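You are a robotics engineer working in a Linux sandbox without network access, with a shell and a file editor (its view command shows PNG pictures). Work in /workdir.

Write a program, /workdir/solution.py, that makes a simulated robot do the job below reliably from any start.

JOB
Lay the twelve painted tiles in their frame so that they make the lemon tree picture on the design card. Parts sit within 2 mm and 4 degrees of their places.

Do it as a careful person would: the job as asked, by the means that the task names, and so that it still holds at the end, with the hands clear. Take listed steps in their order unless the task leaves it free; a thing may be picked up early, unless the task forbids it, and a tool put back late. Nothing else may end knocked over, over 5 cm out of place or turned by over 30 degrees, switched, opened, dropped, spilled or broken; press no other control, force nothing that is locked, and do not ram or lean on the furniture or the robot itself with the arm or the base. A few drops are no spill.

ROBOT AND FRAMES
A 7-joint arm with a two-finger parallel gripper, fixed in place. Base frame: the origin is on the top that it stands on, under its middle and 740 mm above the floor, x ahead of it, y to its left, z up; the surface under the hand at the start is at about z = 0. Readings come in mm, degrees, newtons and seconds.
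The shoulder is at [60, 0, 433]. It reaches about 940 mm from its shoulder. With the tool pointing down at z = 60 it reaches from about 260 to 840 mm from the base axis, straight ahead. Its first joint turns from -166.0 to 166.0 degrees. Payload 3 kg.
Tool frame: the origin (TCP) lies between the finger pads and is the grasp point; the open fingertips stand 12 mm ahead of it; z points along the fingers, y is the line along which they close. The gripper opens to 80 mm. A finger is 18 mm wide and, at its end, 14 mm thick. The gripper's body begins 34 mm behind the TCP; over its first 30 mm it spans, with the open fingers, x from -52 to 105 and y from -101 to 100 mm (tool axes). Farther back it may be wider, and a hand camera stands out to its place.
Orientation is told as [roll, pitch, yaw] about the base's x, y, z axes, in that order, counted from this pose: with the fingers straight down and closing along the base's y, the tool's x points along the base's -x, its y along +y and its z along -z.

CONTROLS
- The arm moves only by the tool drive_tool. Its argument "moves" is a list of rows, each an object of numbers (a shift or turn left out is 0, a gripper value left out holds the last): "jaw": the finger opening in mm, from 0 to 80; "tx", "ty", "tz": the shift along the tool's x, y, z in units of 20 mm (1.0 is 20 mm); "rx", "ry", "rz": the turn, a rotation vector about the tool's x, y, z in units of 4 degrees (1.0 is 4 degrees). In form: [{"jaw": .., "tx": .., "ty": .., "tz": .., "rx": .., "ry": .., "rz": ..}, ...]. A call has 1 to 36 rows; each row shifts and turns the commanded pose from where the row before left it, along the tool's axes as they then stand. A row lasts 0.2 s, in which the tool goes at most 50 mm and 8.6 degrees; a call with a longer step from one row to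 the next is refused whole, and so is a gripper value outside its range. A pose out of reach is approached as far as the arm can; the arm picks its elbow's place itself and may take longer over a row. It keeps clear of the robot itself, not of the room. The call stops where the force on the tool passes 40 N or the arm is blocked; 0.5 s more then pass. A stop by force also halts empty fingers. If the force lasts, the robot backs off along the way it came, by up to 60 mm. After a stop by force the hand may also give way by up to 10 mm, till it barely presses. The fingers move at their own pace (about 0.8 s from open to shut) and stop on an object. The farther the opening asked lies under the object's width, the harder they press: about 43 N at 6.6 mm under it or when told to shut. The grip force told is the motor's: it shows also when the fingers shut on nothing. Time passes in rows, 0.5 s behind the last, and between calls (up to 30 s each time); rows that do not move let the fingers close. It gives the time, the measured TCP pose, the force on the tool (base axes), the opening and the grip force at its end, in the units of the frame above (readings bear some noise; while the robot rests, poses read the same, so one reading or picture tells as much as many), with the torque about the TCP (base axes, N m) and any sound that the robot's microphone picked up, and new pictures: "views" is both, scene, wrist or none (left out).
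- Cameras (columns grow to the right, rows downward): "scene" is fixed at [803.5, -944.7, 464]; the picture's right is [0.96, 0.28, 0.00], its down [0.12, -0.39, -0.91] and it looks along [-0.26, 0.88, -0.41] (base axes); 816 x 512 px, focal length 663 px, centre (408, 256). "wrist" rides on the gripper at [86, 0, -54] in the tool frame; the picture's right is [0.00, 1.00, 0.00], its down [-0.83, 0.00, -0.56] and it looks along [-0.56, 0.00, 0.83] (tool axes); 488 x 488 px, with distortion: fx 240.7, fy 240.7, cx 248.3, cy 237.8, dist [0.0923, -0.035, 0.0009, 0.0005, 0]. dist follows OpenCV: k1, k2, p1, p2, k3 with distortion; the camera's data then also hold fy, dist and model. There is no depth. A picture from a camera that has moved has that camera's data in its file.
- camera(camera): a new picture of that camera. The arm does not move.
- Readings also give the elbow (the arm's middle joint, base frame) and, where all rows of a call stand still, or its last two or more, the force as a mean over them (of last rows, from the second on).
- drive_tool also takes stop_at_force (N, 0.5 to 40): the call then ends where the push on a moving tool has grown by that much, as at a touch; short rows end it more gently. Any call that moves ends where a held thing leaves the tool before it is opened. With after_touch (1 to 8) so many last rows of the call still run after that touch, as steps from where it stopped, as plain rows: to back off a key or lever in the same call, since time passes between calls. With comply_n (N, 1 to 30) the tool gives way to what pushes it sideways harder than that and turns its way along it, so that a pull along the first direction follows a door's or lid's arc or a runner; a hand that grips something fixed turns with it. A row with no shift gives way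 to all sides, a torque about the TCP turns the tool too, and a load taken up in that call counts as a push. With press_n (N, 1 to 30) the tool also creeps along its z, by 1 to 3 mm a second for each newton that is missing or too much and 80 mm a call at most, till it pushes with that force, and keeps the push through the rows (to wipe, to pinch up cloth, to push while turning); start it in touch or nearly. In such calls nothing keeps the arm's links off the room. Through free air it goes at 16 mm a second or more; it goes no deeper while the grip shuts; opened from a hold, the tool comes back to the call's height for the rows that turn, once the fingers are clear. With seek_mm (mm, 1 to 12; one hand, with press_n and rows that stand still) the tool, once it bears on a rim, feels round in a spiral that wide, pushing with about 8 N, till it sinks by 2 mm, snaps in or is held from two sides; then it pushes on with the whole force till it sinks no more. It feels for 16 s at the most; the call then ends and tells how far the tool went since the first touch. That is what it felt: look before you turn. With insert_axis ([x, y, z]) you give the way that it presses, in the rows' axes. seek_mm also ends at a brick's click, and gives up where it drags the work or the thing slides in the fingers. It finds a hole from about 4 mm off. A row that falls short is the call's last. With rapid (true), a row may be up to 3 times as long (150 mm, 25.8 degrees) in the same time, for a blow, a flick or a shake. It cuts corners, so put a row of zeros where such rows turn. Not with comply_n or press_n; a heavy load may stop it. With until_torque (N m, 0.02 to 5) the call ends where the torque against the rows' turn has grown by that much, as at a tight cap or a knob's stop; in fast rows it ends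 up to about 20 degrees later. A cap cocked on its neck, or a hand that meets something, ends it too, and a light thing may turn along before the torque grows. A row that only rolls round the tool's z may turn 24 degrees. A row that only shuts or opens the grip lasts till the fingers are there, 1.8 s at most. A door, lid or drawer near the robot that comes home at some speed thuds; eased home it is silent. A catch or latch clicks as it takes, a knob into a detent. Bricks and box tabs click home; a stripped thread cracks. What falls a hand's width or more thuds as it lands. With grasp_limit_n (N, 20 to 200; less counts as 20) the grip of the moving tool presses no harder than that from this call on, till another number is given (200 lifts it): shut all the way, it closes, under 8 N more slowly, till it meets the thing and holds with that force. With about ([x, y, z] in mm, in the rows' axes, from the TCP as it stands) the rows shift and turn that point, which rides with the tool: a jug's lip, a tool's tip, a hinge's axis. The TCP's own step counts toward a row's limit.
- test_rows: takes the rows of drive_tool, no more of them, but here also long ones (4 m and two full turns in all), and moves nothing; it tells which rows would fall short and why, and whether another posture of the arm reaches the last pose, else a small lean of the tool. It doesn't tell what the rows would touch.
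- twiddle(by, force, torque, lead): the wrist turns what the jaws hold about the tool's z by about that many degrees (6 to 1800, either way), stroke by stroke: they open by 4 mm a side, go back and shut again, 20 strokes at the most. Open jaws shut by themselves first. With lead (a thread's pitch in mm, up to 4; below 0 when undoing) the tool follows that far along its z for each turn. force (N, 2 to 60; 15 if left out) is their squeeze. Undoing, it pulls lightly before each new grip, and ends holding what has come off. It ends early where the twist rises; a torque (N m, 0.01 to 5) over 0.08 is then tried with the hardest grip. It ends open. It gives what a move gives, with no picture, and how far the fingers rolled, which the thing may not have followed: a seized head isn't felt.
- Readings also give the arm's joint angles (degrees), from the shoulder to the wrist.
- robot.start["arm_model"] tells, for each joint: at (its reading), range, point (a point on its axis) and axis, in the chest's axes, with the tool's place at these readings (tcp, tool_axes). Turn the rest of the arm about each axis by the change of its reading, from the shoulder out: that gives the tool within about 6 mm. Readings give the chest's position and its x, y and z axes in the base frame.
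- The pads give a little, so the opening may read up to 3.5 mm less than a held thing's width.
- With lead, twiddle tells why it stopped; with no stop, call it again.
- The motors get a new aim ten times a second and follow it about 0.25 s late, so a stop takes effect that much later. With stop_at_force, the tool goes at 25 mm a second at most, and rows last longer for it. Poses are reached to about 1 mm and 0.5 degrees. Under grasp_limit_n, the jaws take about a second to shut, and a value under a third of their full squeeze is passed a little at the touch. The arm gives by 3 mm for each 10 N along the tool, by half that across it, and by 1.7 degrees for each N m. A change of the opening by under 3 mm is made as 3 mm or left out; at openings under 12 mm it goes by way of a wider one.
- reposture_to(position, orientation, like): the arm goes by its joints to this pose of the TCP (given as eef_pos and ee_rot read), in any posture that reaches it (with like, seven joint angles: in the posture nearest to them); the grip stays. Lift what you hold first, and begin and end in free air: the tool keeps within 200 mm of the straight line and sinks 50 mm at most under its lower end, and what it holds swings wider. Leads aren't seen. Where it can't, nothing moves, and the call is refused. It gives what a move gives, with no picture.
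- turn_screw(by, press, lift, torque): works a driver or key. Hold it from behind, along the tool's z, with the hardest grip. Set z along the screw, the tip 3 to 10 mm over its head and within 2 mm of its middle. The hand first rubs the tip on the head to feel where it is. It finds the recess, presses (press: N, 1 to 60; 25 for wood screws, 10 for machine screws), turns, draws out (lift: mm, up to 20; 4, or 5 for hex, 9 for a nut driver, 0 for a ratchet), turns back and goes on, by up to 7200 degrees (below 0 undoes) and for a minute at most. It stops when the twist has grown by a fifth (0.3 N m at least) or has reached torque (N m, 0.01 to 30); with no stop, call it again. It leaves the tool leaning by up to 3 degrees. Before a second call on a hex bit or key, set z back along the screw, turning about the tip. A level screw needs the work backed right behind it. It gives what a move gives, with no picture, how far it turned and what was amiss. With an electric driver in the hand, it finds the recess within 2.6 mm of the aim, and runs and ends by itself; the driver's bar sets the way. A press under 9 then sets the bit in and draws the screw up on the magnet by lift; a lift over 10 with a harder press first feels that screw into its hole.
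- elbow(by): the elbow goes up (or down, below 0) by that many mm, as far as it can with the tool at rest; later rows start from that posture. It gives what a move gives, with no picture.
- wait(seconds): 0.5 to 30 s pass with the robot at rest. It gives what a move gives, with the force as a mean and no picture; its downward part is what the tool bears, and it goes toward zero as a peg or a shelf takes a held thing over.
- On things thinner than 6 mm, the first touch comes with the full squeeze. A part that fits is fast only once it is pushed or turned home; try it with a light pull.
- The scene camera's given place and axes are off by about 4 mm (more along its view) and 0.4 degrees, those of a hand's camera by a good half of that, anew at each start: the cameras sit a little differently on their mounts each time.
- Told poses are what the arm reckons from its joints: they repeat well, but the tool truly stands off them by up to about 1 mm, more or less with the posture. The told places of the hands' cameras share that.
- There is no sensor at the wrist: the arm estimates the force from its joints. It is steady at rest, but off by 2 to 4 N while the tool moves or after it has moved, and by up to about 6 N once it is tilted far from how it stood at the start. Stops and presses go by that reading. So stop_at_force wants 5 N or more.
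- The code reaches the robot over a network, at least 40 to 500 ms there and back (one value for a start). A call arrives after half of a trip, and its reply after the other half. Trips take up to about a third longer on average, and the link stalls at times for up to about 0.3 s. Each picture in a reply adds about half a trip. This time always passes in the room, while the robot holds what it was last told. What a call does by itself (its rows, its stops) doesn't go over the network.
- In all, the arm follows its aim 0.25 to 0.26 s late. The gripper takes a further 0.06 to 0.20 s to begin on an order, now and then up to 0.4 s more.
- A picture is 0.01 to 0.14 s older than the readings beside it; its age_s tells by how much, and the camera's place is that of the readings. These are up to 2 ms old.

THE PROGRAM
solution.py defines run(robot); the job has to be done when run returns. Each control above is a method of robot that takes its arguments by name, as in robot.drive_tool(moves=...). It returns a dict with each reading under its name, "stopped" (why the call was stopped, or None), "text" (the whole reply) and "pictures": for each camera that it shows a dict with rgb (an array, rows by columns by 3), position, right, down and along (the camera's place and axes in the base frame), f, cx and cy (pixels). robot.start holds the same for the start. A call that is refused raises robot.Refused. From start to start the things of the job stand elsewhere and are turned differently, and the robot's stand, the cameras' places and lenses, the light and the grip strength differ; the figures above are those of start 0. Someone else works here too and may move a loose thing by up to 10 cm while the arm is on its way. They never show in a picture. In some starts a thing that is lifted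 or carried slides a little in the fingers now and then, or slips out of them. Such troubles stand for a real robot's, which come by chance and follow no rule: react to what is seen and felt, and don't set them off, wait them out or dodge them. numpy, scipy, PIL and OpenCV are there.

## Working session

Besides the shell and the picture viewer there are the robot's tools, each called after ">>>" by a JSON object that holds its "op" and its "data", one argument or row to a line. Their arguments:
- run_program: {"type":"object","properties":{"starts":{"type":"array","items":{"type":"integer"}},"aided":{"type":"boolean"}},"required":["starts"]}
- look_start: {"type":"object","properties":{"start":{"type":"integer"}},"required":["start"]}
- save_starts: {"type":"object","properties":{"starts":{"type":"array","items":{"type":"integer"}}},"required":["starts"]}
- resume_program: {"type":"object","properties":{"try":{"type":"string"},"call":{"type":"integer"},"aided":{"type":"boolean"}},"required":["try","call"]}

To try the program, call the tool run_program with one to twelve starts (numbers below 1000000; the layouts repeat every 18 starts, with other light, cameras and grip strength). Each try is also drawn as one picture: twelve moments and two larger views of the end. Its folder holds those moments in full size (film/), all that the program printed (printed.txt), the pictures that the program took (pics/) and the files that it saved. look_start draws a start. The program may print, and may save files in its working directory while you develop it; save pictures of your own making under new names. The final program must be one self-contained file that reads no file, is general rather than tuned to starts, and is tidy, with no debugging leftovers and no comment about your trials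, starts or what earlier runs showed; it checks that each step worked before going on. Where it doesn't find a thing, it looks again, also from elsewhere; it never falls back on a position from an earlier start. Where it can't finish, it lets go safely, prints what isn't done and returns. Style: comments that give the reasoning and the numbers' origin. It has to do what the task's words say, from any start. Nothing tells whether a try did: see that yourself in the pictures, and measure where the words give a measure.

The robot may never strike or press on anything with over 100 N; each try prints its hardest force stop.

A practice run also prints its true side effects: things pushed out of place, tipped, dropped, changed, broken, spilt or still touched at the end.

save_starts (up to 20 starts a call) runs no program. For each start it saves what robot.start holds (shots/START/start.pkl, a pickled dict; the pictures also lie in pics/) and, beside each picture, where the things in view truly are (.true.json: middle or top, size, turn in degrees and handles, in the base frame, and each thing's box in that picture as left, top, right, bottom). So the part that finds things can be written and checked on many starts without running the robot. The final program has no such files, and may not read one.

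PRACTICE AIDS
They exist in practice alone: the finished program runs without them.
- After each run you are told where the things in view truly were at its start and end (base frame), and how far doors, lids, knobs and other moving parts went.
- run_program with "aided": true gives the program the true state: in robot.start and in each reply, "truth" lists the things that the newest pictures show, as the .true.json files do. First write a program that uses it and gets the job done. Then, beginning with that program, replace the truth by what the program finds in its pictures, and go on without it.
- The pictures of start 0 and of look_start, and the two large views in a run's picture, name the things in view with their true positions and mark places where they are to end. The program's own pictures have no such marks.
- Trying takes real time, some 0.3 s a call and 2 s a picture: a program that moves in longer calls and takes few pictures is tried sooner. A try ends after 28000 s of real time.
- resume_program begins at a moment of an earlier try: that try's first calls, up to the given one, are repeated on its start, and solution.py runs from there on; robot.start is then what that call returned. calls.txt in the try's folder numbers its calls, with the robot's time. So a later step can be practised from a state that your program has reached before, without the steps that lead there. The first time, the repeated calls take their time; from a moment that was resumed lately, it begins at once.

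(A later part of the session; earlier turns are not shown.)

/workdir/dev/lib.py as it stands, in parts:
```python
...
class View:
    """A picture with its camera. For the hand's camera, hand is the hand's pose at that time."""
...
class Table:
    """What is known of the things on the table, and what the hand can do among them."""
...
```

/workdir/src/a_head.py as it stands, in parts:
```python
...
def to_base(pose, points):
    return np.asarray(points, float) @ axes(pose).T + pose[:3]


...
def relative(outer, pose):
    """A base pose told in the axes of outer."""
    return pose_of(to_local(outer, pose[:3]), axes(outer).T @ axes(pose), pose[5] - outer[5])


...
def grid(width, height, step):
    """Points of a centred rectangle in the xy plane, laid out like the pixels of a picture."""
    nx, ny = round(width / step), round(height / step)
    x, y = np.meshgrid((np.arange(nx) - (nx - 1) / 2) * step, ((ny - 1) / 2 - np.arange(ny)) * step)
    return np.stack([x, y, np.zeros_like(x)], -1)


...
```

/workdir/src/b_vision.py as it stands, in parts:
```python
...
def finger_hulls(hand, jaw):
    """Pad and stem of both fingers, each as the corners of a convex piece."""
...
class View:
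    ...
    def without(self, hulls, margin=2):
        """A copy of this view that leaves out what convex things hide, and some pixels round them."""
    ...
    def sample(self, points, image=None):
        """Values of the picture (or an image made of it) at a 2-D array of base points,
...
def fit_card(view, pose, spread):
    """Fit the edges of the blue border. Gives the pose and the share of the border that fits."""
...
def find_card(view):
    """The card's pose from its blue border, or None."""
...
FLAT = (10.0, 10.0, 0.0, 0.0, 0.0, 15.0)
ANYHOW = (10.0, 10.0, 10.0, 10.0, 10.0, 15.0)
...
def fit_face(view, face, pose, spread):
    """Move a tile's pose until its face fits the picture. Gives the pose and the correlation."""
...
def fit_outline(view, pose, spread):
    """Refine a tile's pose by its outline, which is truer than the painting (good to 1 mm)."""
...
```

View /workdir/runs/010_start0/film.png

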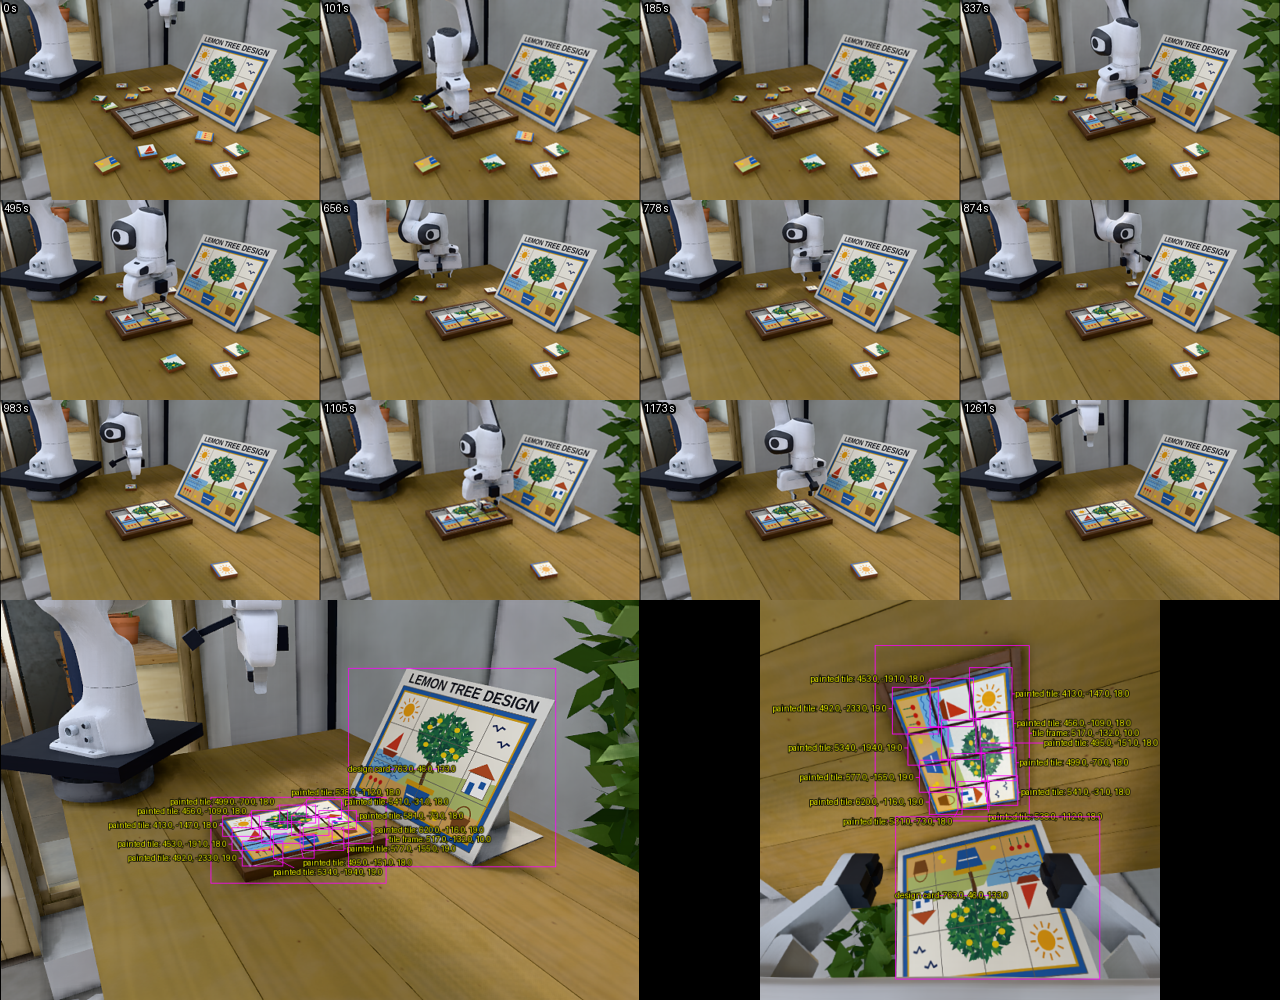

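```bash
cd /workdir && head -c 900 shots/0/pics/000_wrist.true.json; echo; sed -n 1,60p runs/010_start0/printed.txt | cut -c1-170; sed -n 40,75p runs/010_start0/calls.txt | cut -c1-200; ls runs/010_start0 | head; cat runs/004_start0/printed.txt | head -50 | cut -c1-200
```

```text
{"time_s": 0.0, "things": [{"name": "tile frame", "centre": [534.0, -112.0, 10.0], "size": [266.0, 208.0, 20.0], "yaw": 46.0, "tilt": 0, "foot_top_z": [0.0, 20.0], "box": [-5, -15, 216, 239]}, {"name": "painted tile", "centre": [809.0, -359.0, 6.0], "size": [54.0, 54.0, 12.0], "yaw": 31.0, "tilt": 0, "foot_top_z": [0.0, 12.0], "box": [-5, 264, 39, 296]}, {"name": "painted tile", "centre": [260.0, -29.0, 6.0], "size": [54.0, 54.0, 12.0], "yaw": -82.0, "tilt": 0, "foot_top_z": [0.0, 12.0]}, {"name": "painted tile", "centre": [839.0, -259.0, 6.0], "size": [54.0, 54.0, 12.0], "yaw": 136.0, "tilt": 0, "foot_top_z": [0.0, 12.0], "box": [53, 275, 95, 306]}, {"name": "painted tile", "centre": [536.0, 153.0, 6.0], "size": [54.0, 54.0, 12.0], "yaw": -55.0, "tilt": 0, "foot_top_z": [0.0, 13.0], "box": [257, 106, 310, 166]}, {"name": "painted tile", "centre": [584.0, -339.0, 6.0], "size": [54.0, 54.
    [3s] look 1 at [724.8   0.2 353.2   0.2   0.   44.8] q [  1  24  -1  97   1  59 -45]
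  [3s] read_card [] None [744.3  21.4 126.5  60.    0.  -40.9]
    [9s] look 2 at [ 531.  -166.5  298.2   -0.3   -0.3   90.3] q [ -15    3   -4  136    1   40 -110]
  [9s] find_frame [] True [ 535.2 -115.7   19.2    0.1   -0.    46.4]
  [9s] note_tiles [] [1, 3, 6, 8, 9, 11] [0, 2, 4, 5, 7, 10]
    [19s] look 3 at [ 685.9 -373.4  298.5   -0.3    0.2   29.9] q [-21  41 -13  80   9  61 -66]
  [19s] find_frame [] True [ 532.5 -115.4   19.3    0.2   -0.1   46.5]
  [19s] note_tiles [] [0, 2, 4, 5] [7, 10]
    [25s] look 4 at [364.3 106.8 298.4  -0.1   0.  150. ] q [  13  -28    8  168    6   39 -135]
  [25s] find_frame [] False [ 532.5 -115.4   19.3    0.2   -0.1   46.5]
  [25s] note_tiles [] [7] [3, 10]
    [32s] look 5 at [ 534.2 -475.   299.1   -0.1   -0.1  135.1] q [ -25   31  -23   97   14   55 -189]
  [32s] find_frame [] False [ 532.5 -115.4   19.3    0.2   -0.1   46.5]
  [32s] note_tiles [] [4, 10] [3]
    [37s] look 6 at [615.4 -39.2 376.7  -9.8  -1.6  75. ] q [  9   1 -13 129   0  40 -79]
  [37s] find_frame [] True [ 534.7 -115.5   19.7    0.    -0.2   46.5]
  [37s] note_tiles [] [3] []
    [41s] look 7 at [ 541.7 -111.8  160.     0.1   -0.3   29.8] q [  6  23 -16 137  18  22 -56]
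  [41s] find_frame [] True [ 533.1 -116.    19.3    0.1   -0.1   46.5]
    [46s] look 8 at [ 529.9 -109.4  159.8    0.     0.   120.2] q [ -13   20    0  140    0   20 -133]
  [46s] find_frame [] True [ 536.7 -115.    19.4    0.1    0.1   46.4]
    [53s] look 9 at [ 539.8 -121.2  159.9   -0.3    0.   -60.2] q [ 23  27 -33 136  34  26  22]
  [53s] find_frame [] True [ 532.5 -113.    19.4   -0.2    0.1   46.5]
  calibration misses [0.19, 0.33, 0.49]
  [53s] calibrate [] None ([1.22, 1.03, 2.36, 0.04, 0.01, -0.0], array([ 534.4, -114. ,   18. ,    0. ,    0. ,   46.5]))
    [56s] look 10 at [ 586.1 -341.1   64.     0.2   -0.1  -58.1] q [ -8  54 -25 102  39  33   1]
  [64s] take [4] True (52.8, array([ 584.3, -341.1,   12.7,    0. ,    0. ,   32. ]))
    [67s] look 11 at [ 510.5 -211.2   64.1    0.    -0.2  -43.7] q [  0  41 -18 129  45  16 -14]
  [67s] find_frame [] False [ 534.4 -114.    18.     0.     0.    46.5]
Looking again: the frame is not where it was.
    [83s] look 12 at [ 460.4 -184.2  298.5    0.1    0.2  -30. ] q [ 18  -8 -43 147  -8  39  11]
  [83s] find_frame [] True [ 534.4 -113.7   18.4    0.1   -0.1   46.4]
  [83s] note_tiles [] [] []
    [88s] look 13 at [ 399.7 -240.3   64.1    0.    -0.2   46.1] q [ -24   34   -3  144   39    3 -112]
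  [96s] take [4] True (52.8, array([ 399. , -241.3,   12.7,    0. ,    0. , -313.5]))
    [98s] look 14 at [ 509.  -140.2   64.6   -0.1   -0.2   46.5] q [  0  37 -11 135  38  11 -92]
  [98s] find_frame [] True [ 534.3 -114.1   18.1    0.2    0.    46.5]
  tile 5 held [ 0.6 -0.3 -5.9  0.   0.   0.5] stops 16.2 off [ 0.5  0.3  4.2  0.1  0.3 -0.1] grip 6.3
    [108s] look 15 at [ 509.3 -140.9   64.6   -0.1   -0.1   46.4] q [ -1  37 -10 135  36  10 -91]
  tile 5 lies [-1.2 -0.5  0.6  1.  -0.4 -0. ]
    [122s] look 16 at [338.7 -93.3  64.1   0.    0.  140.1] q [ -16   31   -5  165  -10  -16 -151]
  [130s] take [6] True (52.8, array([339.3, -93. ,  13.9,  -0.5,  -0.6,  49.9]))
    [132s] look 17 at [517.9 -59.   64.9  -0.2  -0.2 136.4] q [  -8   35    0  138    1    6 -145]
  [132s] find_frame [] True [ 534.8 -114.1   18.2    0.1    0.1   46.4]
  tile 7 held [  1.2  -0.3  -7.4   0.    0.  -89.7] stops 17.7 off [-0.7 -0.1  5.7  0.   0.4 -0.1] grip 6.3
    [140s] look 18 at [518.1 -59.3  64.6   0.2  -0.2 136.5] q [  -8   35    0  138   -1    7 -143]
  [140s] find_frame [] True [ 534.8 -114.    18.2    0.1    0.1   46.4]
  tile 7 held [  1.1  -0.1  -7.3   0.    0.  -89.8] stops 17.0 off [-0.2 -0.5  5.   0.1 -0.3  0.3] grip 6.3
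    [150s] look 19 at [518.3 -58.8  64.1   0.    0.3 136.4] q [  -8   35    0  138   -4    6 -141]
  tile 7 lies [ 0.2  0.3  0.7 -0.9  0.1  0.1]
    [154s] look 20 at [ 741.4 -215.9   65.    -0.1   -0.1  179.5] q [ -27   62   11   78  -15   41 -189]
  [161s] take [8] True (52.8, array([ 738.5, -212.6,   12.7,    0. ,    0. ,   89.2]))
    [165s] look 21 at [ 480.7 -182.1   63.4    0.3   -0.2  136.5] q [ -25   35    1  139   -6    6 -156]
  [165s] find_frame [] True [ 534.2 -113.7   17.9    0.1    0.1   46.4]
  tile 9 held [ -1.3  -0.   -5.6   0.    0.  -89.8] stops 17.0 off [-0.4  0.   5.  -0.1  0.  -0.3] grip 6.3
    [174s] look 22 at [ 480.7 -182.5   64.4   -0.1    0.1  136.4] q [ -26   35    2  139   -8    6 -154]
  tile 9 lies [-0.5 -1.8  1.1  3.5  0.8  0.5]
    [198s] look 23 at [ 547.5 -234.4  111.     0.    -0.1  -30. ] q [-21  34  -4 126   6  20   0]
  [198s] inspect [8] None {4, 6}
    [211s] look 24 at [ 547.7 -234.9  110.6    0.1    0.1  -30.2] q [-21  34  -4 126   7  20   0]
40 69.3 s test_rows
41 71.3 s drive_tool
42 72.3 s drive_tool
43 76.4 s drive_tool
44 78.0 s drive_tool
45 79.8 s drive_tool
46 80.0 s camera
47 80.5 s test_rows
48 82.9 s drive_tool
49 83.2 s camera
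50 84.2 s test_rows
51 87.6 s drive_tool
52 87.8 s camera
53 89.2 s drive_tool
54 91.8 s drive_tool
55 93.7 s drive_tool
56 95.6 s drive_tool
57 95.9 s test_rows
58 98.1 s drive_tool
59 98.3 s camera
60 100.7 s drive_tool
61 102.9 s drive_tool
62 104.6 s drive_tool
63 106.3 s drive_tool
64 108.1 s drive_tool
65 108.3 s camera
66 108.9 s camera
67 109.4 s test_rows
68 111.9 s drive_tool
69 113.8 s reposture_to
70 114.1 s test_rows
71 115.8 s drive_tool
72 116.8 s reposture_to
73 117.4 s test_rows
74 121.5 s drive_tool
75 121.8 s camera
calls.txt
film
film.png
pics
printed.txt
solution.py
v001.pkl
v002.pkl
v003.pkl
v004.pkl
go [386  29  60] -> [385.7, 29.0, 59.3] [0.3, 0.1, 11.7] F [0.8, -0.7, 1.0] q [4.5, 31.5, 0.3, 160.0, -0.6, -11.5, -6.4] None t 2.3
go [386  29  60] -> [386.7, 29.7, 60.6] [-0.2, 0.0, 12.1] F [0.2, -0.6, 1.9] q [5.9, 31.3, -0.6, 160.0, -0.2, -11.3, -6.5] None t 3.3
go [386  29  60] -> [386.0, 28.4, 59.5] [-0.3, 0.0, 12.1] F [0.5, -0.1, 1.4] q [5.7, 31.5, -0.6, 160.0, -0.3, -11.6, -6.6] None t 4.2
go [386  29  60] -> [385.9, 29.1, 60.4] [0.2, 0.1, 12.1] F [-0.2, 0.3, 2.5] q [4.6, 31.2, 0.1, 160.1, -0.8, -11.3, -6.6] None t 5.2
go [386  29  60] -> [386.0, 29.0, 59.7] [0.2, 0.1, 12.1] F [-1.1, -0.3, 1.5] q [4.6, 31.4, 0.2, 160.0, -0.8, -11.4, -6.6] None t 6.1
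zero rows
[386.0, 29.0, 59.8] [0.2, 0.1, 12.1]
[386.0, 29.0, 59.8] [0.2, 0.1, 12.1]
[386.0, 29.0, 59.8] [0.2, 0.1, 12.1]
small steps
[386.0, 29.0, 59.8] [0.2, 0.1, 12.1]
[386.0, 29.0, 59.8] [0.2, 0.1, 12.1]
[385.6, 30.2, 59.9] [0.2, 0.1, 12.1]
[385.6, 30.2, 59.9] [0.2, 0.1, 12.1]
[385.6, 30.2, 59.9] [0.2, 0.1, 12.1]
[385.6, 31.1, 59.9] [0.2, 0.1, 12.1]
[385.6, 31.1, 59.9] [0.2, 0.1, 12.1]
[385.6, 31.1, 59.9] [0.2, 0.1, 12.1]
[384.6, 30.8, 59.9] [0.2, 0.1, 12.1]
[384.6, 30.8, 59.9] [0.2, 0.1, 12.1]
[384.6, 30.8, 59.9] [0.2, 0.1, 12.1]
[383.7, 30.5, 59.9] [0.2, 0.1, 12.1]
[383.6, 30.4, 60.0] [0.3, -0.5, 11.6]
[383.6, 30.4, 59.9] [0.3, -0.4, 11.6]
[383.6, 30.4, 59.9] [0.3, -0.4, 11.6]
[383.6, 30.4, 59.9] [0.3, -0.4, 11.1]
[383.6, 30.4, 59.9] [0.3, -0.4, 11.1]
go [386  29  80] -> [385.6, 28.9, 80.3] [-0.2, -0.1, 12.2] F [-0.2, -0.4, -0.2] q [5.8, 26.5, -0.6, 162.2, -0.3, -8.7, -6.6] None t 28.8
go [386  29  40] -> [386.1, 29.3, 39.2] [-0.2, 0.2, 11.7] F [-0.8, -0.7, 1.4] q [5.7, 36.3, -0.4, 157.9, -0.1, -14.0, -6.3] None t 30.4
go [386  29  40] -> [386.8, 29.0, 40.1] [0.3, 0.2, 12.2] F [-0.1, -0.3, 0.8] q [4.6, 36.0, 0.1, 157.8, -0.9, -13.7, -6.7] None t 31.3
go [386  29  20] -> [385.5, 29.0, 20.6] [-0.2, -0.2, 11.8] F [-0.3, 0.8, 0.6] q [5.4, 40.7, -0.3, 155.9, -0.2, -16.9, -6.4] None t 33.1
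jaw 0 52.8 42.9 [385.2, 29.2, 20.5] [0.8, 1.2, 1.0]
go [386  29  70] -> [385.5, 28.5, 70.2] [-0.2, -0.1, 12.0] F [0.0, -0.1, -1.3] q [5.5, 29.0, -0.4, 161.2, -0.4, -10.4, -6.5] None t 36.7
52.8
go [ 513.9 -132.9   70. ] -> [514.6, -133.0, 68.5] [0.4, 0.0, 46.0] F [0.0, 0.9, -1.1] q [-27.0, 35.7, 6.6, 135.6, -22.1, 10.0, -45.8] None t 39.1
52.8 [{'name': 'painted tile', 'centre': [515.0, -132.0, 55.0], 'size': [54.0, 54.0, 13.0], 'yaw': -44.0, 'tilt': 1, 'foot_top_z': [48.0, 62.0]}, {'name': 'design card', 'centre': [763.0, 46.0, 133.0]
go [ 513.9 -132.9   50. ] -> [513.9, -132.6, 50.4] [-0.3, -0.1, 45.9] F [0.1, -0.4, 0.7] q [-24.8, 38.7, 4.3, 134.7, -23.0, 6.9, -44.5] None t 40.9
go [ 513.9 -132.9   50. ] -> [513.8, -132.6, 49.7] [0.0, 0.3, 45.9] F [0.0, -0.4, 0.2] q [-24.6, 38.8, 4.3, 134.4, -22.9, 7.7, -44.4] None t 41.8
go [ 513.9 -132.9   50. ] -> [514.1, -133.4, 50.2] [0.2, -0.3, 46.3] F [0.6, -0.3, -1.1] q [-25.9, 38.8, 5.2, 134.4, -22.9, 7.6, -45.5] None t 42.9
go [ 513.9 -132.9   30. ] -> [513.6, -133.3, 36.6] [0.1, 0.0, 45.9] F [-0.2, 0.1, -0.7] q [-24.4, 41.1, 3.8, 133.2, -23.1, 6.3, -44.5] stopped in row 9: the force on the tool changed by as much as was
jaw 62 61.9 0.1 [513.7, -133.4, 36.6] [0.0, 0.1, -0.1]
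go [ 513.9 -132.9   80. ] -> [514.1, -133.1, 80.8] [0.0, -0.1, 45.9] F [-0.3, -0.4, -0.7] q [-27.5, 33.6, 7.2, 136.8, -21.9, 10.5, -45.8] None t 49.1
[{'name': 'tile frame', 'centre': [534.0, -112.0, 10.0], 'size': [266.0, 208.0, 20.0], 'yaw': 46.0, 'tilt': 0, 'foot_top_z': [0.0, 20.0]}, {'name': 'painted tile', 'centre': [514.0, -133.0, 19.0], 'si
go [412 132  80] -> [412.4, 131.5, 79.0] [-0.3, 0.0, 41.1] F [-0.5, -0.7, 1.3] q [19.2, 28.1, -1.7, 154.0, -13.8, -2.3, -9.6] None t 52.6
go [412 132  40] -> [410.9, 132.9, 40.2] [0.3, 0.1, 41.1] F [-1.8, 0.1, 0.9] q [20.1, 36.4, -2.3, 150.4, -13.5, -6.8, -9.5] None t 54.7
go [412 132  40] -> [411.7, 131.9, 40.1] [0.3, 0.2, 41.1] F [-0.2, -0.6, 1.0] q [19.8, 36.4, -2.3, 150.3, -13.6, -6.7, -9.6] None t 55.6
go [412 132  22] -> [412.0, 132.1, 21.6] [-0.4, -0.1, 41.1] F [-0.3, -0.7, 0.6] q [22.0, 40.4, -3.7, 148.6, -12.9, -9.5, -9.3] None t 57.4
jaw 0 52.8 43.0 [411.9, 132.1, 21.7] [-0.4, -0.7, 0.7]
go [412 132  70] -> [412.6, 132.1, 70.8] [-0.1, -0.1, 40.7] F [0.8, -0.4, -1.3] q [19.2, 30.0, -1.7, 153.2, -13.6, -3.5, -9.4] None t 61.0
52.8
```

```bash
cd /workdir && cat > dev/show.py <<'EOF'
import sys,pickle; sys.path.insert(0,'dev')
from lib import *
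from PIL import Image
def load(run,n):
    import glob
    d=pickle.load(open(glob.glob(f'runs/{run}*')[0]+f'/v{n:03d}.pkl','rb')); t=Table(); t.__dict__.update(d['table'])
    return View(d['pic'],d['mount'],d['hand']),t,d
if __name__=='__main__':
    ims=[cv2.resize(load(sys.argv[1],int(n))[2]['pic']['rgb'],None,fx=1.5,fy=1.5,interpolation=cv2.INTER_CUBIC) for n in sys.argv[2:]]
    while len(ims)%2: ims.append(ims[0]*0)
    Image.fromarray(np.vstack([np.hstack(ims[i:i+2]) for i in range(0,len(ims),2)])).save('dev/t.png')
EOF
python3 dev/show.py 010 11 21 22 23; sed -n 60,130p runs/010_start0/printed.txt | cut -c1-170
```

```text
    [211s] look 24 at [ 547.7 -234.9  110.6    0.1    0.1  -30.2] q [-21  34  -4 126   7  20   0]
  [211s] inspect [8] None {4, 6}
    [224s] look 25 at [ 546.8 -234.2  110.8   -0.1    0.3  -30.2] q [-20  34  -4 126   7  21   0]
  [224s] inspect [8] None {4, 6}
    [226s] look 26 at [ 520.7 -219.4   79.4   -0.8    3.4  -43.2] q [-18  36  -6 128  12  19   9]
Looking again: the grip on tile 9 failed.
    [237s] look 27 at [ 476.1 -176.5  298.5    0.1    0.   -45. ] q [-10  -4 -14 146  -2  38  23]
  [237s] find_frame [] True [ 525.1 -125.2   18.3    0.1   -0.1   44.1]
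  [237s] note_tiles [] [8] []
    [241s] look 28 at [ 530.  -256.2   98.1    0.     0.1  -45. ] q [-19  36  -8 126  14  19   6]
  [241s] inspect [8] None {4, 6}
    [245s] look 29 at [ 500.5 -428.8   64.2    0.1    0.2  -34.7] q [-38  48  -6 107  10  26 -16]
  [252s] take [10] True (52.8, array([ 499.6, -428.7,   14.3,   -0.9,   -0.2,  235.4]))
    [258s] look 30 at [ 551.7 -110.8   63.8    0.1    0.   133.8] q [ -38   41   19  128  -45   18 -114]
  [258s] find_frame [] True [ 525.4 -125.8   18.2    0.2    0.1   44.2]
  tile 11 held [ -0.7  -0.2  -8.    0.    0.  -90.1] stops 18.2 off [ 0.1 -1.1  6.2  0.   0.   0. ] grip 6.3
    [266s] look 31 at [ 551.1 -112.8   64.4    0.     0.   134.3] q [ -38   41   19  128  -45   18 -115]
  [266s] find_frame [] True [ 525.4 -125.8   18.1    0.2    0.1   44.1]
  tile 11 held [ -0.7  -0.2  -8.    0.    0.  -90.1] stops 17.2 off [ 0.2 -0.2  5.2  0.1  0.   0.1] grip 6.3
    [273s] look 32 at [ 551.2 -112.    64.     0.2   -0.3  134.3] q [ -39   41   20  127  -45   18 -115]
  [273s] find_frame [] True [ 525.3 -125.7   18.1    0.2    0.1   44.1]
  tile 11 held [ -0.7  -0.1  -8.    0.    0.  -90.2] stops 17.2 off [-0.1 -0.6  5.2 -0.1  0.1 -0.1] grip 6.3
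    [281s] look 33 at [ 551.1 -111.5   64.     0.    -0.4  134.2] q [ -39   41   20  127  -44   18 -115]
  [281s] find_frame [] True [ 525.6 -125.5   18.2    0.2    0.1   44.1]
  tile 11 held [ -0.8  -0.1  -7.9   0.    0.  -90. ] stops 17.1 off [-0.1  0.2  5.1 -0.1  0.3  0.1] grip 6.3
    [290s] look 34 at [ 551.3 -110.6   63.7    0.1   -0.3  134.2] q [ -39   41   19  127  -45   18 -115]
  tile 11 lies [-0.1 -1.3  1.7  3.2 -0.9  0.3]
    [307s] look 35 at [ 620.7 -157.8  111.8   -0.2   -0.2  -15. ] q [-12  38  -3 118   4  24  -3]
  [307s] inspect [10] None {4, 6}
    [320s] look 36 at [ 620.7 -157.8  110.8    0.     0.3  -15.3] q [-12  38  -3 117   4  25  -3]
  [320s] inspect [10] None {4, 6}
    [333s] look 37 at [ 620.6 -157.7  111.     0.1    0.2  -14.7] q [-13  38  -3 117   4  25  -4]
  [333s] inspect [10] None {4, 6}
    [336s] look 38 at [ 589.8 -151.4   79.8    0.7    3.1  -45.6] q [-10  40  -6 120  15  23  18]
Looking again: tile 11 is not where it was.
    [340s] look 39 at [ 549.1 -111.9  297.5    0.1   -0.2  -45.2] q [  0   4 -13 136   1  40  32]
  [340s] find_frame [] True [ 525.1 -125.3   17.9    0.2   -0.2   44.1]
  [340s] note_tiles [] [10] []
    [344s] look 40 at [ 613.7 -174.1   98.6   -0.1    0.2  -44.9] q [ -8  40  -8 117  12  24  19]
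  [344s] inspect [10] None {4, 6}
    [347s] look 41 at [386.   26.9  64.4  -0.1  -0.3  11. ] q [  5  30   0 161  -1 -11  -6]
  [355s] take [9] True (53.2, array([387.5,  28. ,  12.7,   0. ,   0. , 281.4]))
    [360s] look 42 at [ 510.2 -151.4   63.1   -0.3   -0.4  134. ] q [ -47   40   20  132  -50   16 -116]
  [360s] find_frame [] True [ 525.3 -125.8   18.     0.3   -0.    44.2]
  tile 10 held [  0.1  -0.2  -4.5   0.    0.  -89.8] stops 20.0 off [ 0.1 -0.7  8.  -0.1 -0.1  0.4] grip 6.3
    [367s] look 43 at [ 509.9 -151.7   63.7    0.    -0.1  133.9] q [ -46   40   19  132  -51   16 -115]
  [367s] find_frame [] True [ 525.5 -125.8   17.9    0.4    0.    44.2]
  tile 10 held [  0.1  -0.2  -4.6   0.    0.  -89.9] stops 20.2 off [-0.1 -0.2  8.2 -0.1  0.2 -0.1] grip 6.3
    [375s] look 44 at [ 510.2 -152.1   64.1    0.1   -0.4  134.4] q [ -46   40   20  132  -50   16 -116]
  [375s] find_frame [] True [ 525.4 -125.8   18.     0.4    0.    44.2]
  tile 10 held [  0.1  -0.2  -4.6   0.    0.  -89.9] stops 20.2 off [-0.2  0.4  8.2 -0.1  0.  -0.1] grip 6.3
    [382s] look 45 at [ 510.7 -152.1   63.8    0.1   -0.6  134.3] q [ -47   40   20  132  -50   16 -116]
  [382s] find_frame [] True [ 525.4 -125.4   17.8    0.3    0.    44.2]
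  tile 10 held [ -3.3  -0.7  -1.9  -1.7   2.8 -85.8] stops 24.3 off [-0.1 -0.9 12.3  0.3  0.2  0.1] grip 6.3
    [389s] look 46 at [ 510.3 -151.2   63.8    0.1   -0.5  134. ] q [ -46   40   20  132  -50   16 -116]
  [389s] find_frame [] True [ 525.5 -126.1   18.     0.4    0.    44.2]
  tile 10 held [  0.1  -0.1  -4.5   0.    0.  -89.9] stops 20.0 off [ 0.6 -0.6  8.  -0.2 -0.1 -0.1] grip 6.3
Looking again: tile 10 does not go into its pocket.
    [410s] look 47 at [ 573.1 -235.3  298.3   -0.1    0.1  119.9] q [ -66   17   42  123  -16   45 -134]
  [410s] find_frame [] True [ 525.5 -125.7   18.1    0.1   -0.1   44. ]
  [410s] note_tiles [] [8] [10]
    [420s] look 48 at [643.5 -16.  385.4   0.3   0.1  90.3] q [-48  13  49 114 -12  58 -84]
  [420s] find_frame [] True [ 525.5 -124.7   18.4    0.1   -0.    44.2]
  [420s] note_tiles [] [10] []
    [424s] look 49 at [ 508.2 -193.5   97.8   -0.3    0.    75.2] q [-49  34  19 134 -39  17 -70]
  [424s] inspect [8] None {8, 4, 6}
    [427s] look 50 at [ 585.6 -113.8   98.     0.1    0.1   89.7] q [-41  40  24 124 -39  24 -74]
  [427s] inspect [10] None {8, 4, 6}
    [431s] look 51 at [ 575.1 -299.5   63.7    0.1    0.1   44.1] q [-46  48  14 110 -26  25 -57]
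Looking again: tile 10 is not where it was.
    [434s] look 52 at [ 534.8 -339.3  299.     0.2   -0.2   44.7] q [-60  17  26 119 -10  46 -74]
```

View /workdir/dev/t.png

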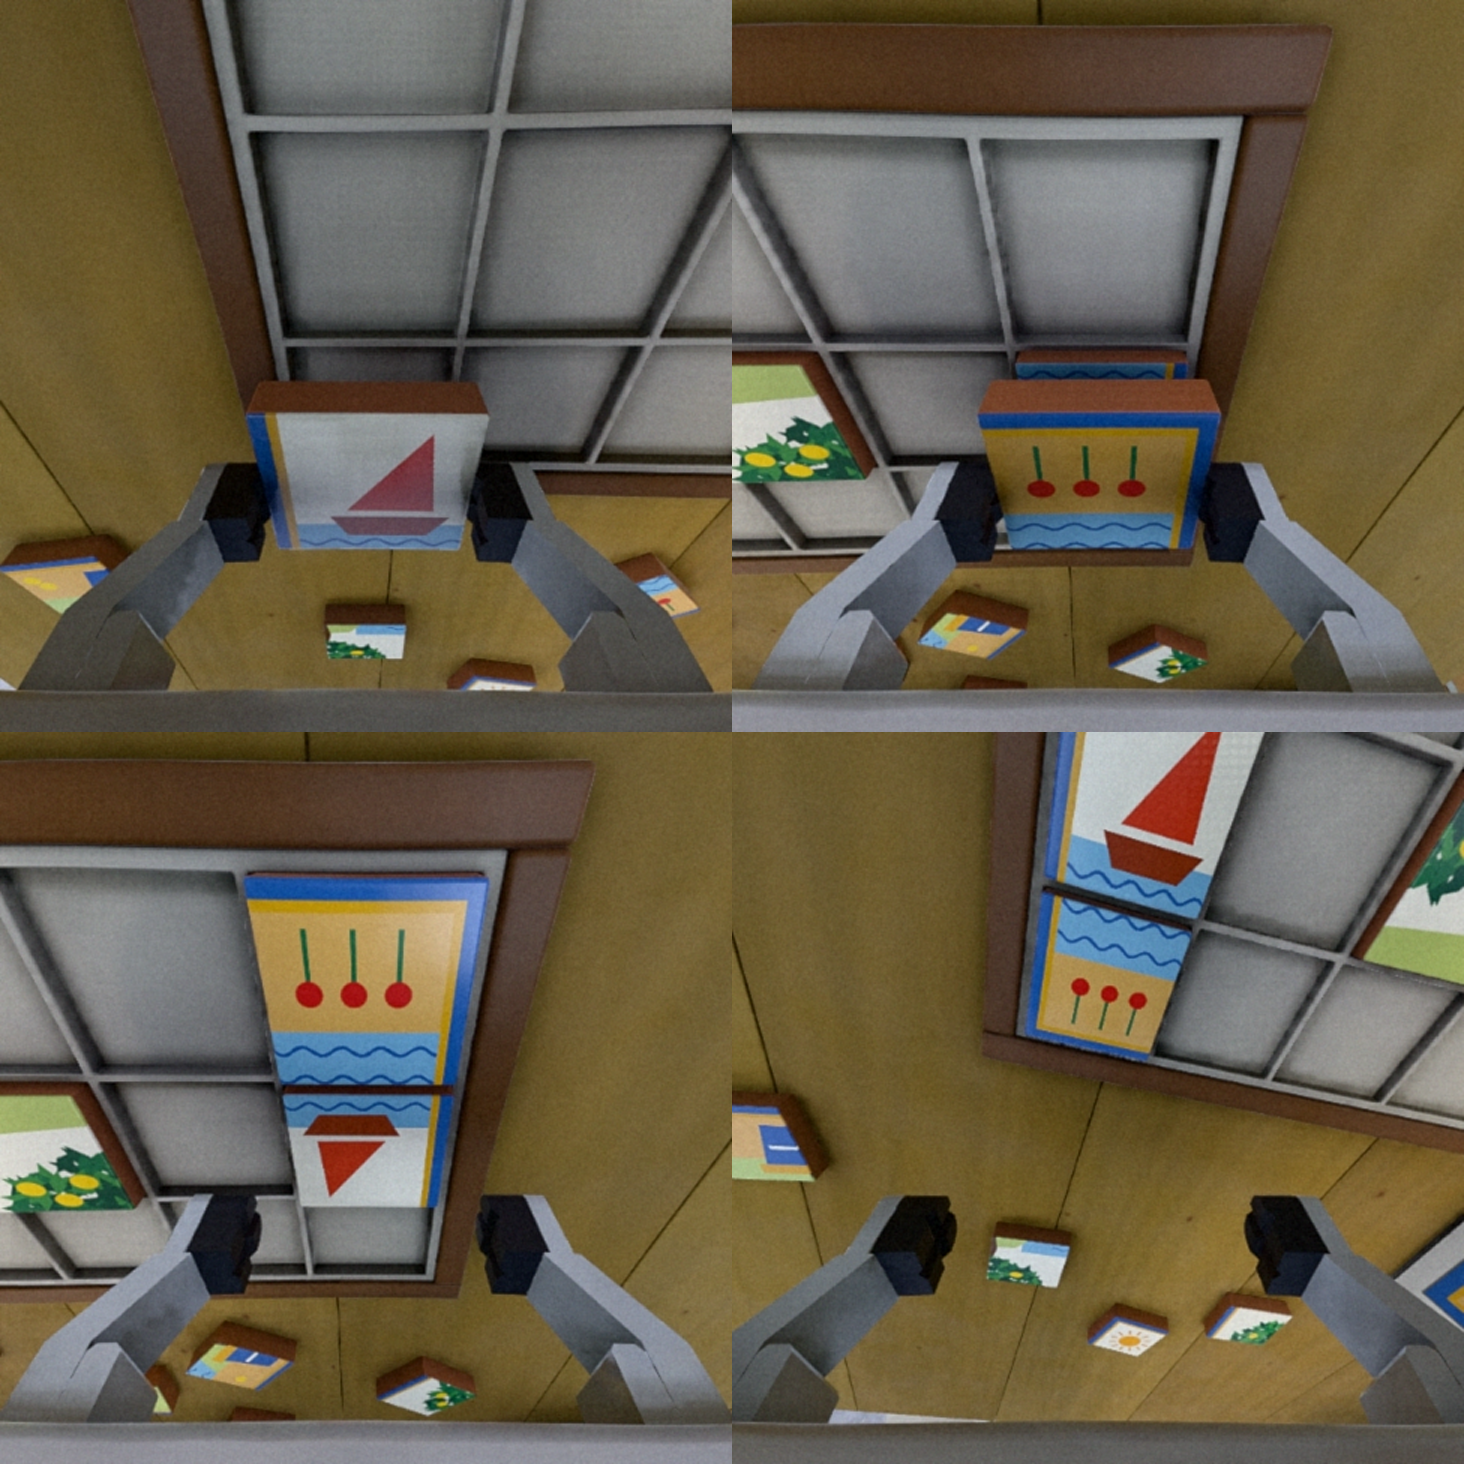

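```bash
cd /workdir && awk '$2>163 && $2<200 || $2>285 && $2<292' runs/010_start0/calls.txt; cat > solution.py <<'EOF'
def run(robot):
    r = robot.camera(camera="wrist")
    for t in r["truth"]:
        if t["centre"][2] > 9: print(t)
EOF
```

```text
104 164.6 s drive_tool
105 164.9 s camera
106 167.2 s drive_tool
107 169.4 s drive_tool
108 171.1 s drive_tool
109 172.8 s drive_tool
110 174.0 s drive_tool
111 174.3 s camera
112 174.8 s camera
113 175.3 s test_rows
114 177.9 s drive_tool
115 179.2 s reposture_to
116 179.4 s test_rows
117 183.8 s drive_tool
118 185.0 s reposture_to
119 185.3 s test_rows
120 187.9 s drive_tool
121 192.8 s drive_tool
122 193.8 s drive_tool
123 194.7 s drive_tool
124 196.5 s drive_tool
125 196.8 s test_rows
126 197.8 s drive_tool
127 198.0 s camera
128 198.4 s camera
129 198.9 s test_rows
192 285.7 s drive_tool
193 286.8 s drive_tool
194 288.6 s drive_tool
195 289.8 s drive_tool
196 290.1 s camera
197 290.6 s camera
198 291.1 s test_rows
```

>>> {"op": "resume_program", "data": {
  "try": "010_start0",
  "call": 111,
  "aided": true
}}

```text
start 0: the program ran to its end; ended at 175 s after 1 calls; force stops 0; side effects: none; picture: runs/011_start0/film.png
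truly, at the start (base frame, mm): tile frame middle [534.0, -112.0, 10.0], turned 46.0 degrees; painted tile middle [809.0, -359.0, 6.0], turned 31.0 degrees; painted tile middle [260.0, -29.0, 6.0], turned -82.0 degrees; painted tile middle [839.0, -259.0, 6.0], turned 136.0 degrees; painted tile middle [536.0, 153.0, 6.0], turned -55.0 degrees; painted tile middle [584.0, -339.0, 6.0], turned 32.0 degrees; painted tile middle [671.0, -369.0, 6.0], turned -134.0 degrees; painted tile middle [339.0, -91.0, 6.0], turned 50.0 degrees; painted tile middle [291.0, 140.0, 6.0], turned 22.0 degrees; painted tile middle [739.0, -212.0, 7.0], turned 89.0 degrees; painted tile middle [386.0, 29.0, 7.0], turned -78.0 degrees; painted tile middle [500.0, -427.0, 7.0], turned -124.0 degrees; painted tile middle [412.0, 132.0, 7.0], turned 131.0 degrees; design card middle [763.0, 46.0, 133.0], turned -41.0 degrees
truly, at the end (base frame, mm): tile frame middle [534.0, -112.0, 10.0], turned 46.0 degrees; painted tile middle [809.0, -359.0, 6.0], turned 31.0 degrees; painted tile middle [260.0, -29.0, 6.0], turned -82.0 degrees; painted tile middle [839.0, -259.0, 6.0], turned 136.0 degrees; painted tile middle [536.0, 153.0, 6.0], turned -55.0 degrees; painted tile middle [474.0, -176.0, 18.0], turned 46.0 degrees; painted tile middle [671.0, -369.0, 6.0], turned -134.0 degrees; painted tile middle [554.0, -91.0, 18.0], turned 47.0 degrees; painted tile middle [291.0, 140.0, 6.0], turned 22.0 degrees; painted tile middle [516.0, -216.0, 19.0], turned 46.0 degrees; painted tile middle [386.0, 29.0, 7.0], turned -78.0 degrees; painted tile middle [500.0, -427.0, 7.0], turned -124.0 degrees; painted tile middle [412.0, 132.0, 7.0], turned 131.0 degrees; design card middle [763.0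, 46.0, 133.0], turned -41.0 degrees
{'name': 'tile frame', 'centre': [534.0, -112.0, 10.0], 'size': [266.0, 208.0, 20.0], 'yaw': 46.0, 'tilt': 0, 'foot_top_z': [0.0, 20.0]}
{'name': 'painted tile', 'centre': [474.0, -176.0, 18.0], 'size': [54.0, 54.0, 13.0], 'yaw': 46.0, 'tilt': 0, 'foot_top_z': [12.0, 25.0]}
{'name': 'painted tile', 'centre': [554.0, -91.0, 18.0], 'size': [54.0, 54.0, 13.0], 'yaw': 47.0, 'tilt': 0, 'foot_top_z': [12.0, 25.0]}
{'name': 'painted tile', 'centre': [516.0, -216.0, 19.0], 'size': [54.0, 54.0, 13.0], 'yaw': 46.0, 'tilt': 0, 'foot_top_z': [12.0, 25.0]}
{'name': 'design card', 'centre': [763.0, 46.0, 133.0], 'size': [360.0, 193.0, 265.0], 'yaw': -41.0, 'tilt': 0, 'foot_top_z': [0.0, 265.0]}
```

>>> {"op": "resume_program", "data": {
  "try": "010_start0",
  "call": 196,
  "aided": true
}}

```text
start 0: the program ran to its end; ended at 291 s after 1 calls; force stops 0; side effects: none; picture: runs/012_start0/film.png
truly, at the start (base frame, mm): tile frame middle [534.0, -112.0, 10.0], turned 46.0 degrees; painted tile middle [809.0, -359.0, 6.0], turned 31.0 degrees; painted tile middle [260.0, -29.0, 6.0], turned -82.0 degrees; painted tile middle [839.0, -259.0, 6.0], turned 136.0 degrees; painted tile middle [536.0, 153.0, 6.0], turned -55.0 degrees; painted tile middle [584.0, -339.0, 6.0], turned 32.0 degrees; painted tile middle [671.0, -369.0, 6.0], turned -134.0 degrees; painted tile middle [339.0, -91.0, 6.0], turned 50.0 degrees; painted tile middle [291.0, 140.0, 6.0], turned 22.0 degrees; painted tile middle [739.0, -212.0, 7.0], turned 89.0 degrees; painted tile middle [386.0, 29.0, 7.0], turned -78.0 degrees; painted tile middle [500.0, -427.0, 7.0], turned -124.0 degrees; painted tile middle [412.0, 132.0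, 7.0], turned 131.0 degrees; design card middle [763.0, 46.0, 133.0], turned -41.0 degrees
truly, at the end (base frame, mm): tile frame middle [525.0, -124.0, 10.0], turned 44.0 degrees; painted tile middle [809.0, -359.0, 6.0], turned 31.0 degrees; painted tile middle [260.0, -29.0, 6.0], turned -82.0 degrees; painted tile middle [839.0, -259.0, 6.0], turned 136.0 degrees; painted tile middle [536.0, 153.0, 6.0], turned -55.0 degrees; painted tile middle [463.0, -185.0, 18.0], turned 44.0 degrees; painted tile middle [671.0, -369.0, 6.0], turned -134.0 degrees; painted tile middle [546.0, -104.0, 18.0], turned 44.0 degrees; painted tile middle [291.0, 140.0, 6.0], turned 22.0 degrees; painted tile middle [503.0, -227.0, 19.0], turned 44.0 degrees; painted tile middle [386.0, 29.0, 7.0], turned -78.0 degrees; painted tile middle [587.0, -145.0, 19.0], turned 45.0 degrees; painted tile middle [412.0, 132.0, 7.0], turned 131.0 degrees; design card middle [763.0, 46.0, 133.0], turned -41.0 degrees
{'name': 'tile frame', 'centre': [525.0, -124.0, 10.0], 'size': [266.0, 208.0, 20.0], 'yaw': 44.0, 'tilt': 0, 'foot_top_z': [0.0, 20.0]}
{'name': 'painted tile', 'centre': [463.0, -185.0, 18.0], 'size': [54.0, 54.0, 13.0], 'yaw': 44.0, 'tilt': 0, 'foot_top_z': [12.0, 25.0]}
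{'name': 'painted tile', 'centre': [546.0, -104.0, 18.0], 'size': [54.0, 54.0, 13.0], 'yaw': 44.0, 'tilt': 0, 'foot_top_z': [12.0, 25.0]}
{'name': 'painted tile', 'centre': [503.0, -227.0, 19.0], 'size': [54.0, 54.0, 13.0], 'yaw': 44.0, 'tilt': 0, 'foot_top_z': [12.0, 25.0]}
{'name': 'painted tile', 'centre': [587.0, -145.0, 19.0], 'size': [54.0, 54.0, 13.0], 'yaw': 45.0, 'tilt': 0, 'foot_top_z': [12.0, 25.0]}
{'name': 'design card', 'centre': [763.0, 46.0, 133.0], 'size': [360.0, 193.0, 265.0], 'yaw': -41.0, 'tilt': 0, 'foot_top_z': [0.0, 265.0]}
```

```bash
cd /workdir && cat > dev/t_dbg.py <<'EOF'
import sys; sys.path.insert(0,'dev')
from show import *
np.set_printoptions(precision=2,suppress=True,linewidth=160)
v,t,d=load('010',1); card=find_card(v.without(finger_hulls(v.hand,80))); card,share=fit_card(v.without(finger_hulls(v.hand,80)),card,(30,30,30,3,3,10)); print(card,share)
rows=[]
for n,c in ((22,8),(34,10),(15,4),(19,6)):
    v,t,d=load('010',n); v=v.without(finger_hulls(v.hand,d['jaw']))
    seat=t.seat(c); p,m=fit_face(v,t.faces[c],seat,ANYHOW); q=fit_outline(v,p,ANYHOW); r=fit_outline(v,seat,ANYHOW); pf,mf=fit_face(v,t.faces[c],seat,FLAT)
    print(n,c,'face',relative(seat,p),round(m,2),'outline',relative(seat,q),'from seat',relative(seat,r),'flat',relative(seat,pf),round(mf,2))
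    big=grid(66,66,0.25); a=v.sample(to_base(r,big))[0]; b=np.zeros_like(a); b[36:228,36:228]=cv2.resize(t.faces[c],(192,192),interpolation=cv2.INTER_CUBIC)
    cv2.rectangle(a,(24,24),(239,239),(255,0,255),1)
    rows.append(np.hstack([a,b,(a+b)/2]))
Image.fromarray(np.clip(np.hstack([np.vstack(rows),cv2.resize(load('010',1)[0].rgb,(1056,1056))]),0,255).astype(np.uint8)).save('dev/t.png')
EOF
python3 dev/t_dbg.py
```

```text
[744.31  21.36 127.82  60.04   0.14 -40.85] 1.0
22 8 face [-0.66 -1.29  2.23 -2.06  0.35 -0.03] 0.92 outline [-0.46 -1.82  1.09  3.5   0.79  0.53] from seat [-0.48 -1.9   1.1   3.74  0.37  0.28] flat [-0.77 -0.62 -0.   -0.    0.    0.07] 0.91
34 10 face [ 0.58 -1.32  4.21 -3.66  3.83  1.52] 0.92 outline [-0.15 -1.29  1.71  3.2  -0.88  0.32] from seat [-0.14 -1.29  1.74  3.12 -0.86  0.33] flat [ 0.28  0.21 -0.   -0.    0.    0.32] 0.91
15 4 face [-0.2  -0.73 -1.56 -0.57 -3.63  0.  ] 0.97 outline [-1.15 -0.51  0.56  0.99 -0.39 -0.02] from seat [-1.15 -0.49  0.55  0.92 -0.34 -0.01] flat [-0.56 -0.58  0.    0.   -0.   -0.08] 0.97
19 6 face [ 0.71 -0.45  2.15 -1.87  1.09  1.03] 0.97 outline [ 0.17  0.27  0.71 -0.91  0.06  0.06] from seat [ 0.16  0.27  0.71 -0.91  0.05  0.06] flat [ 0.46  0.34  0.   -0.    0.    0.38] 0.97
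```

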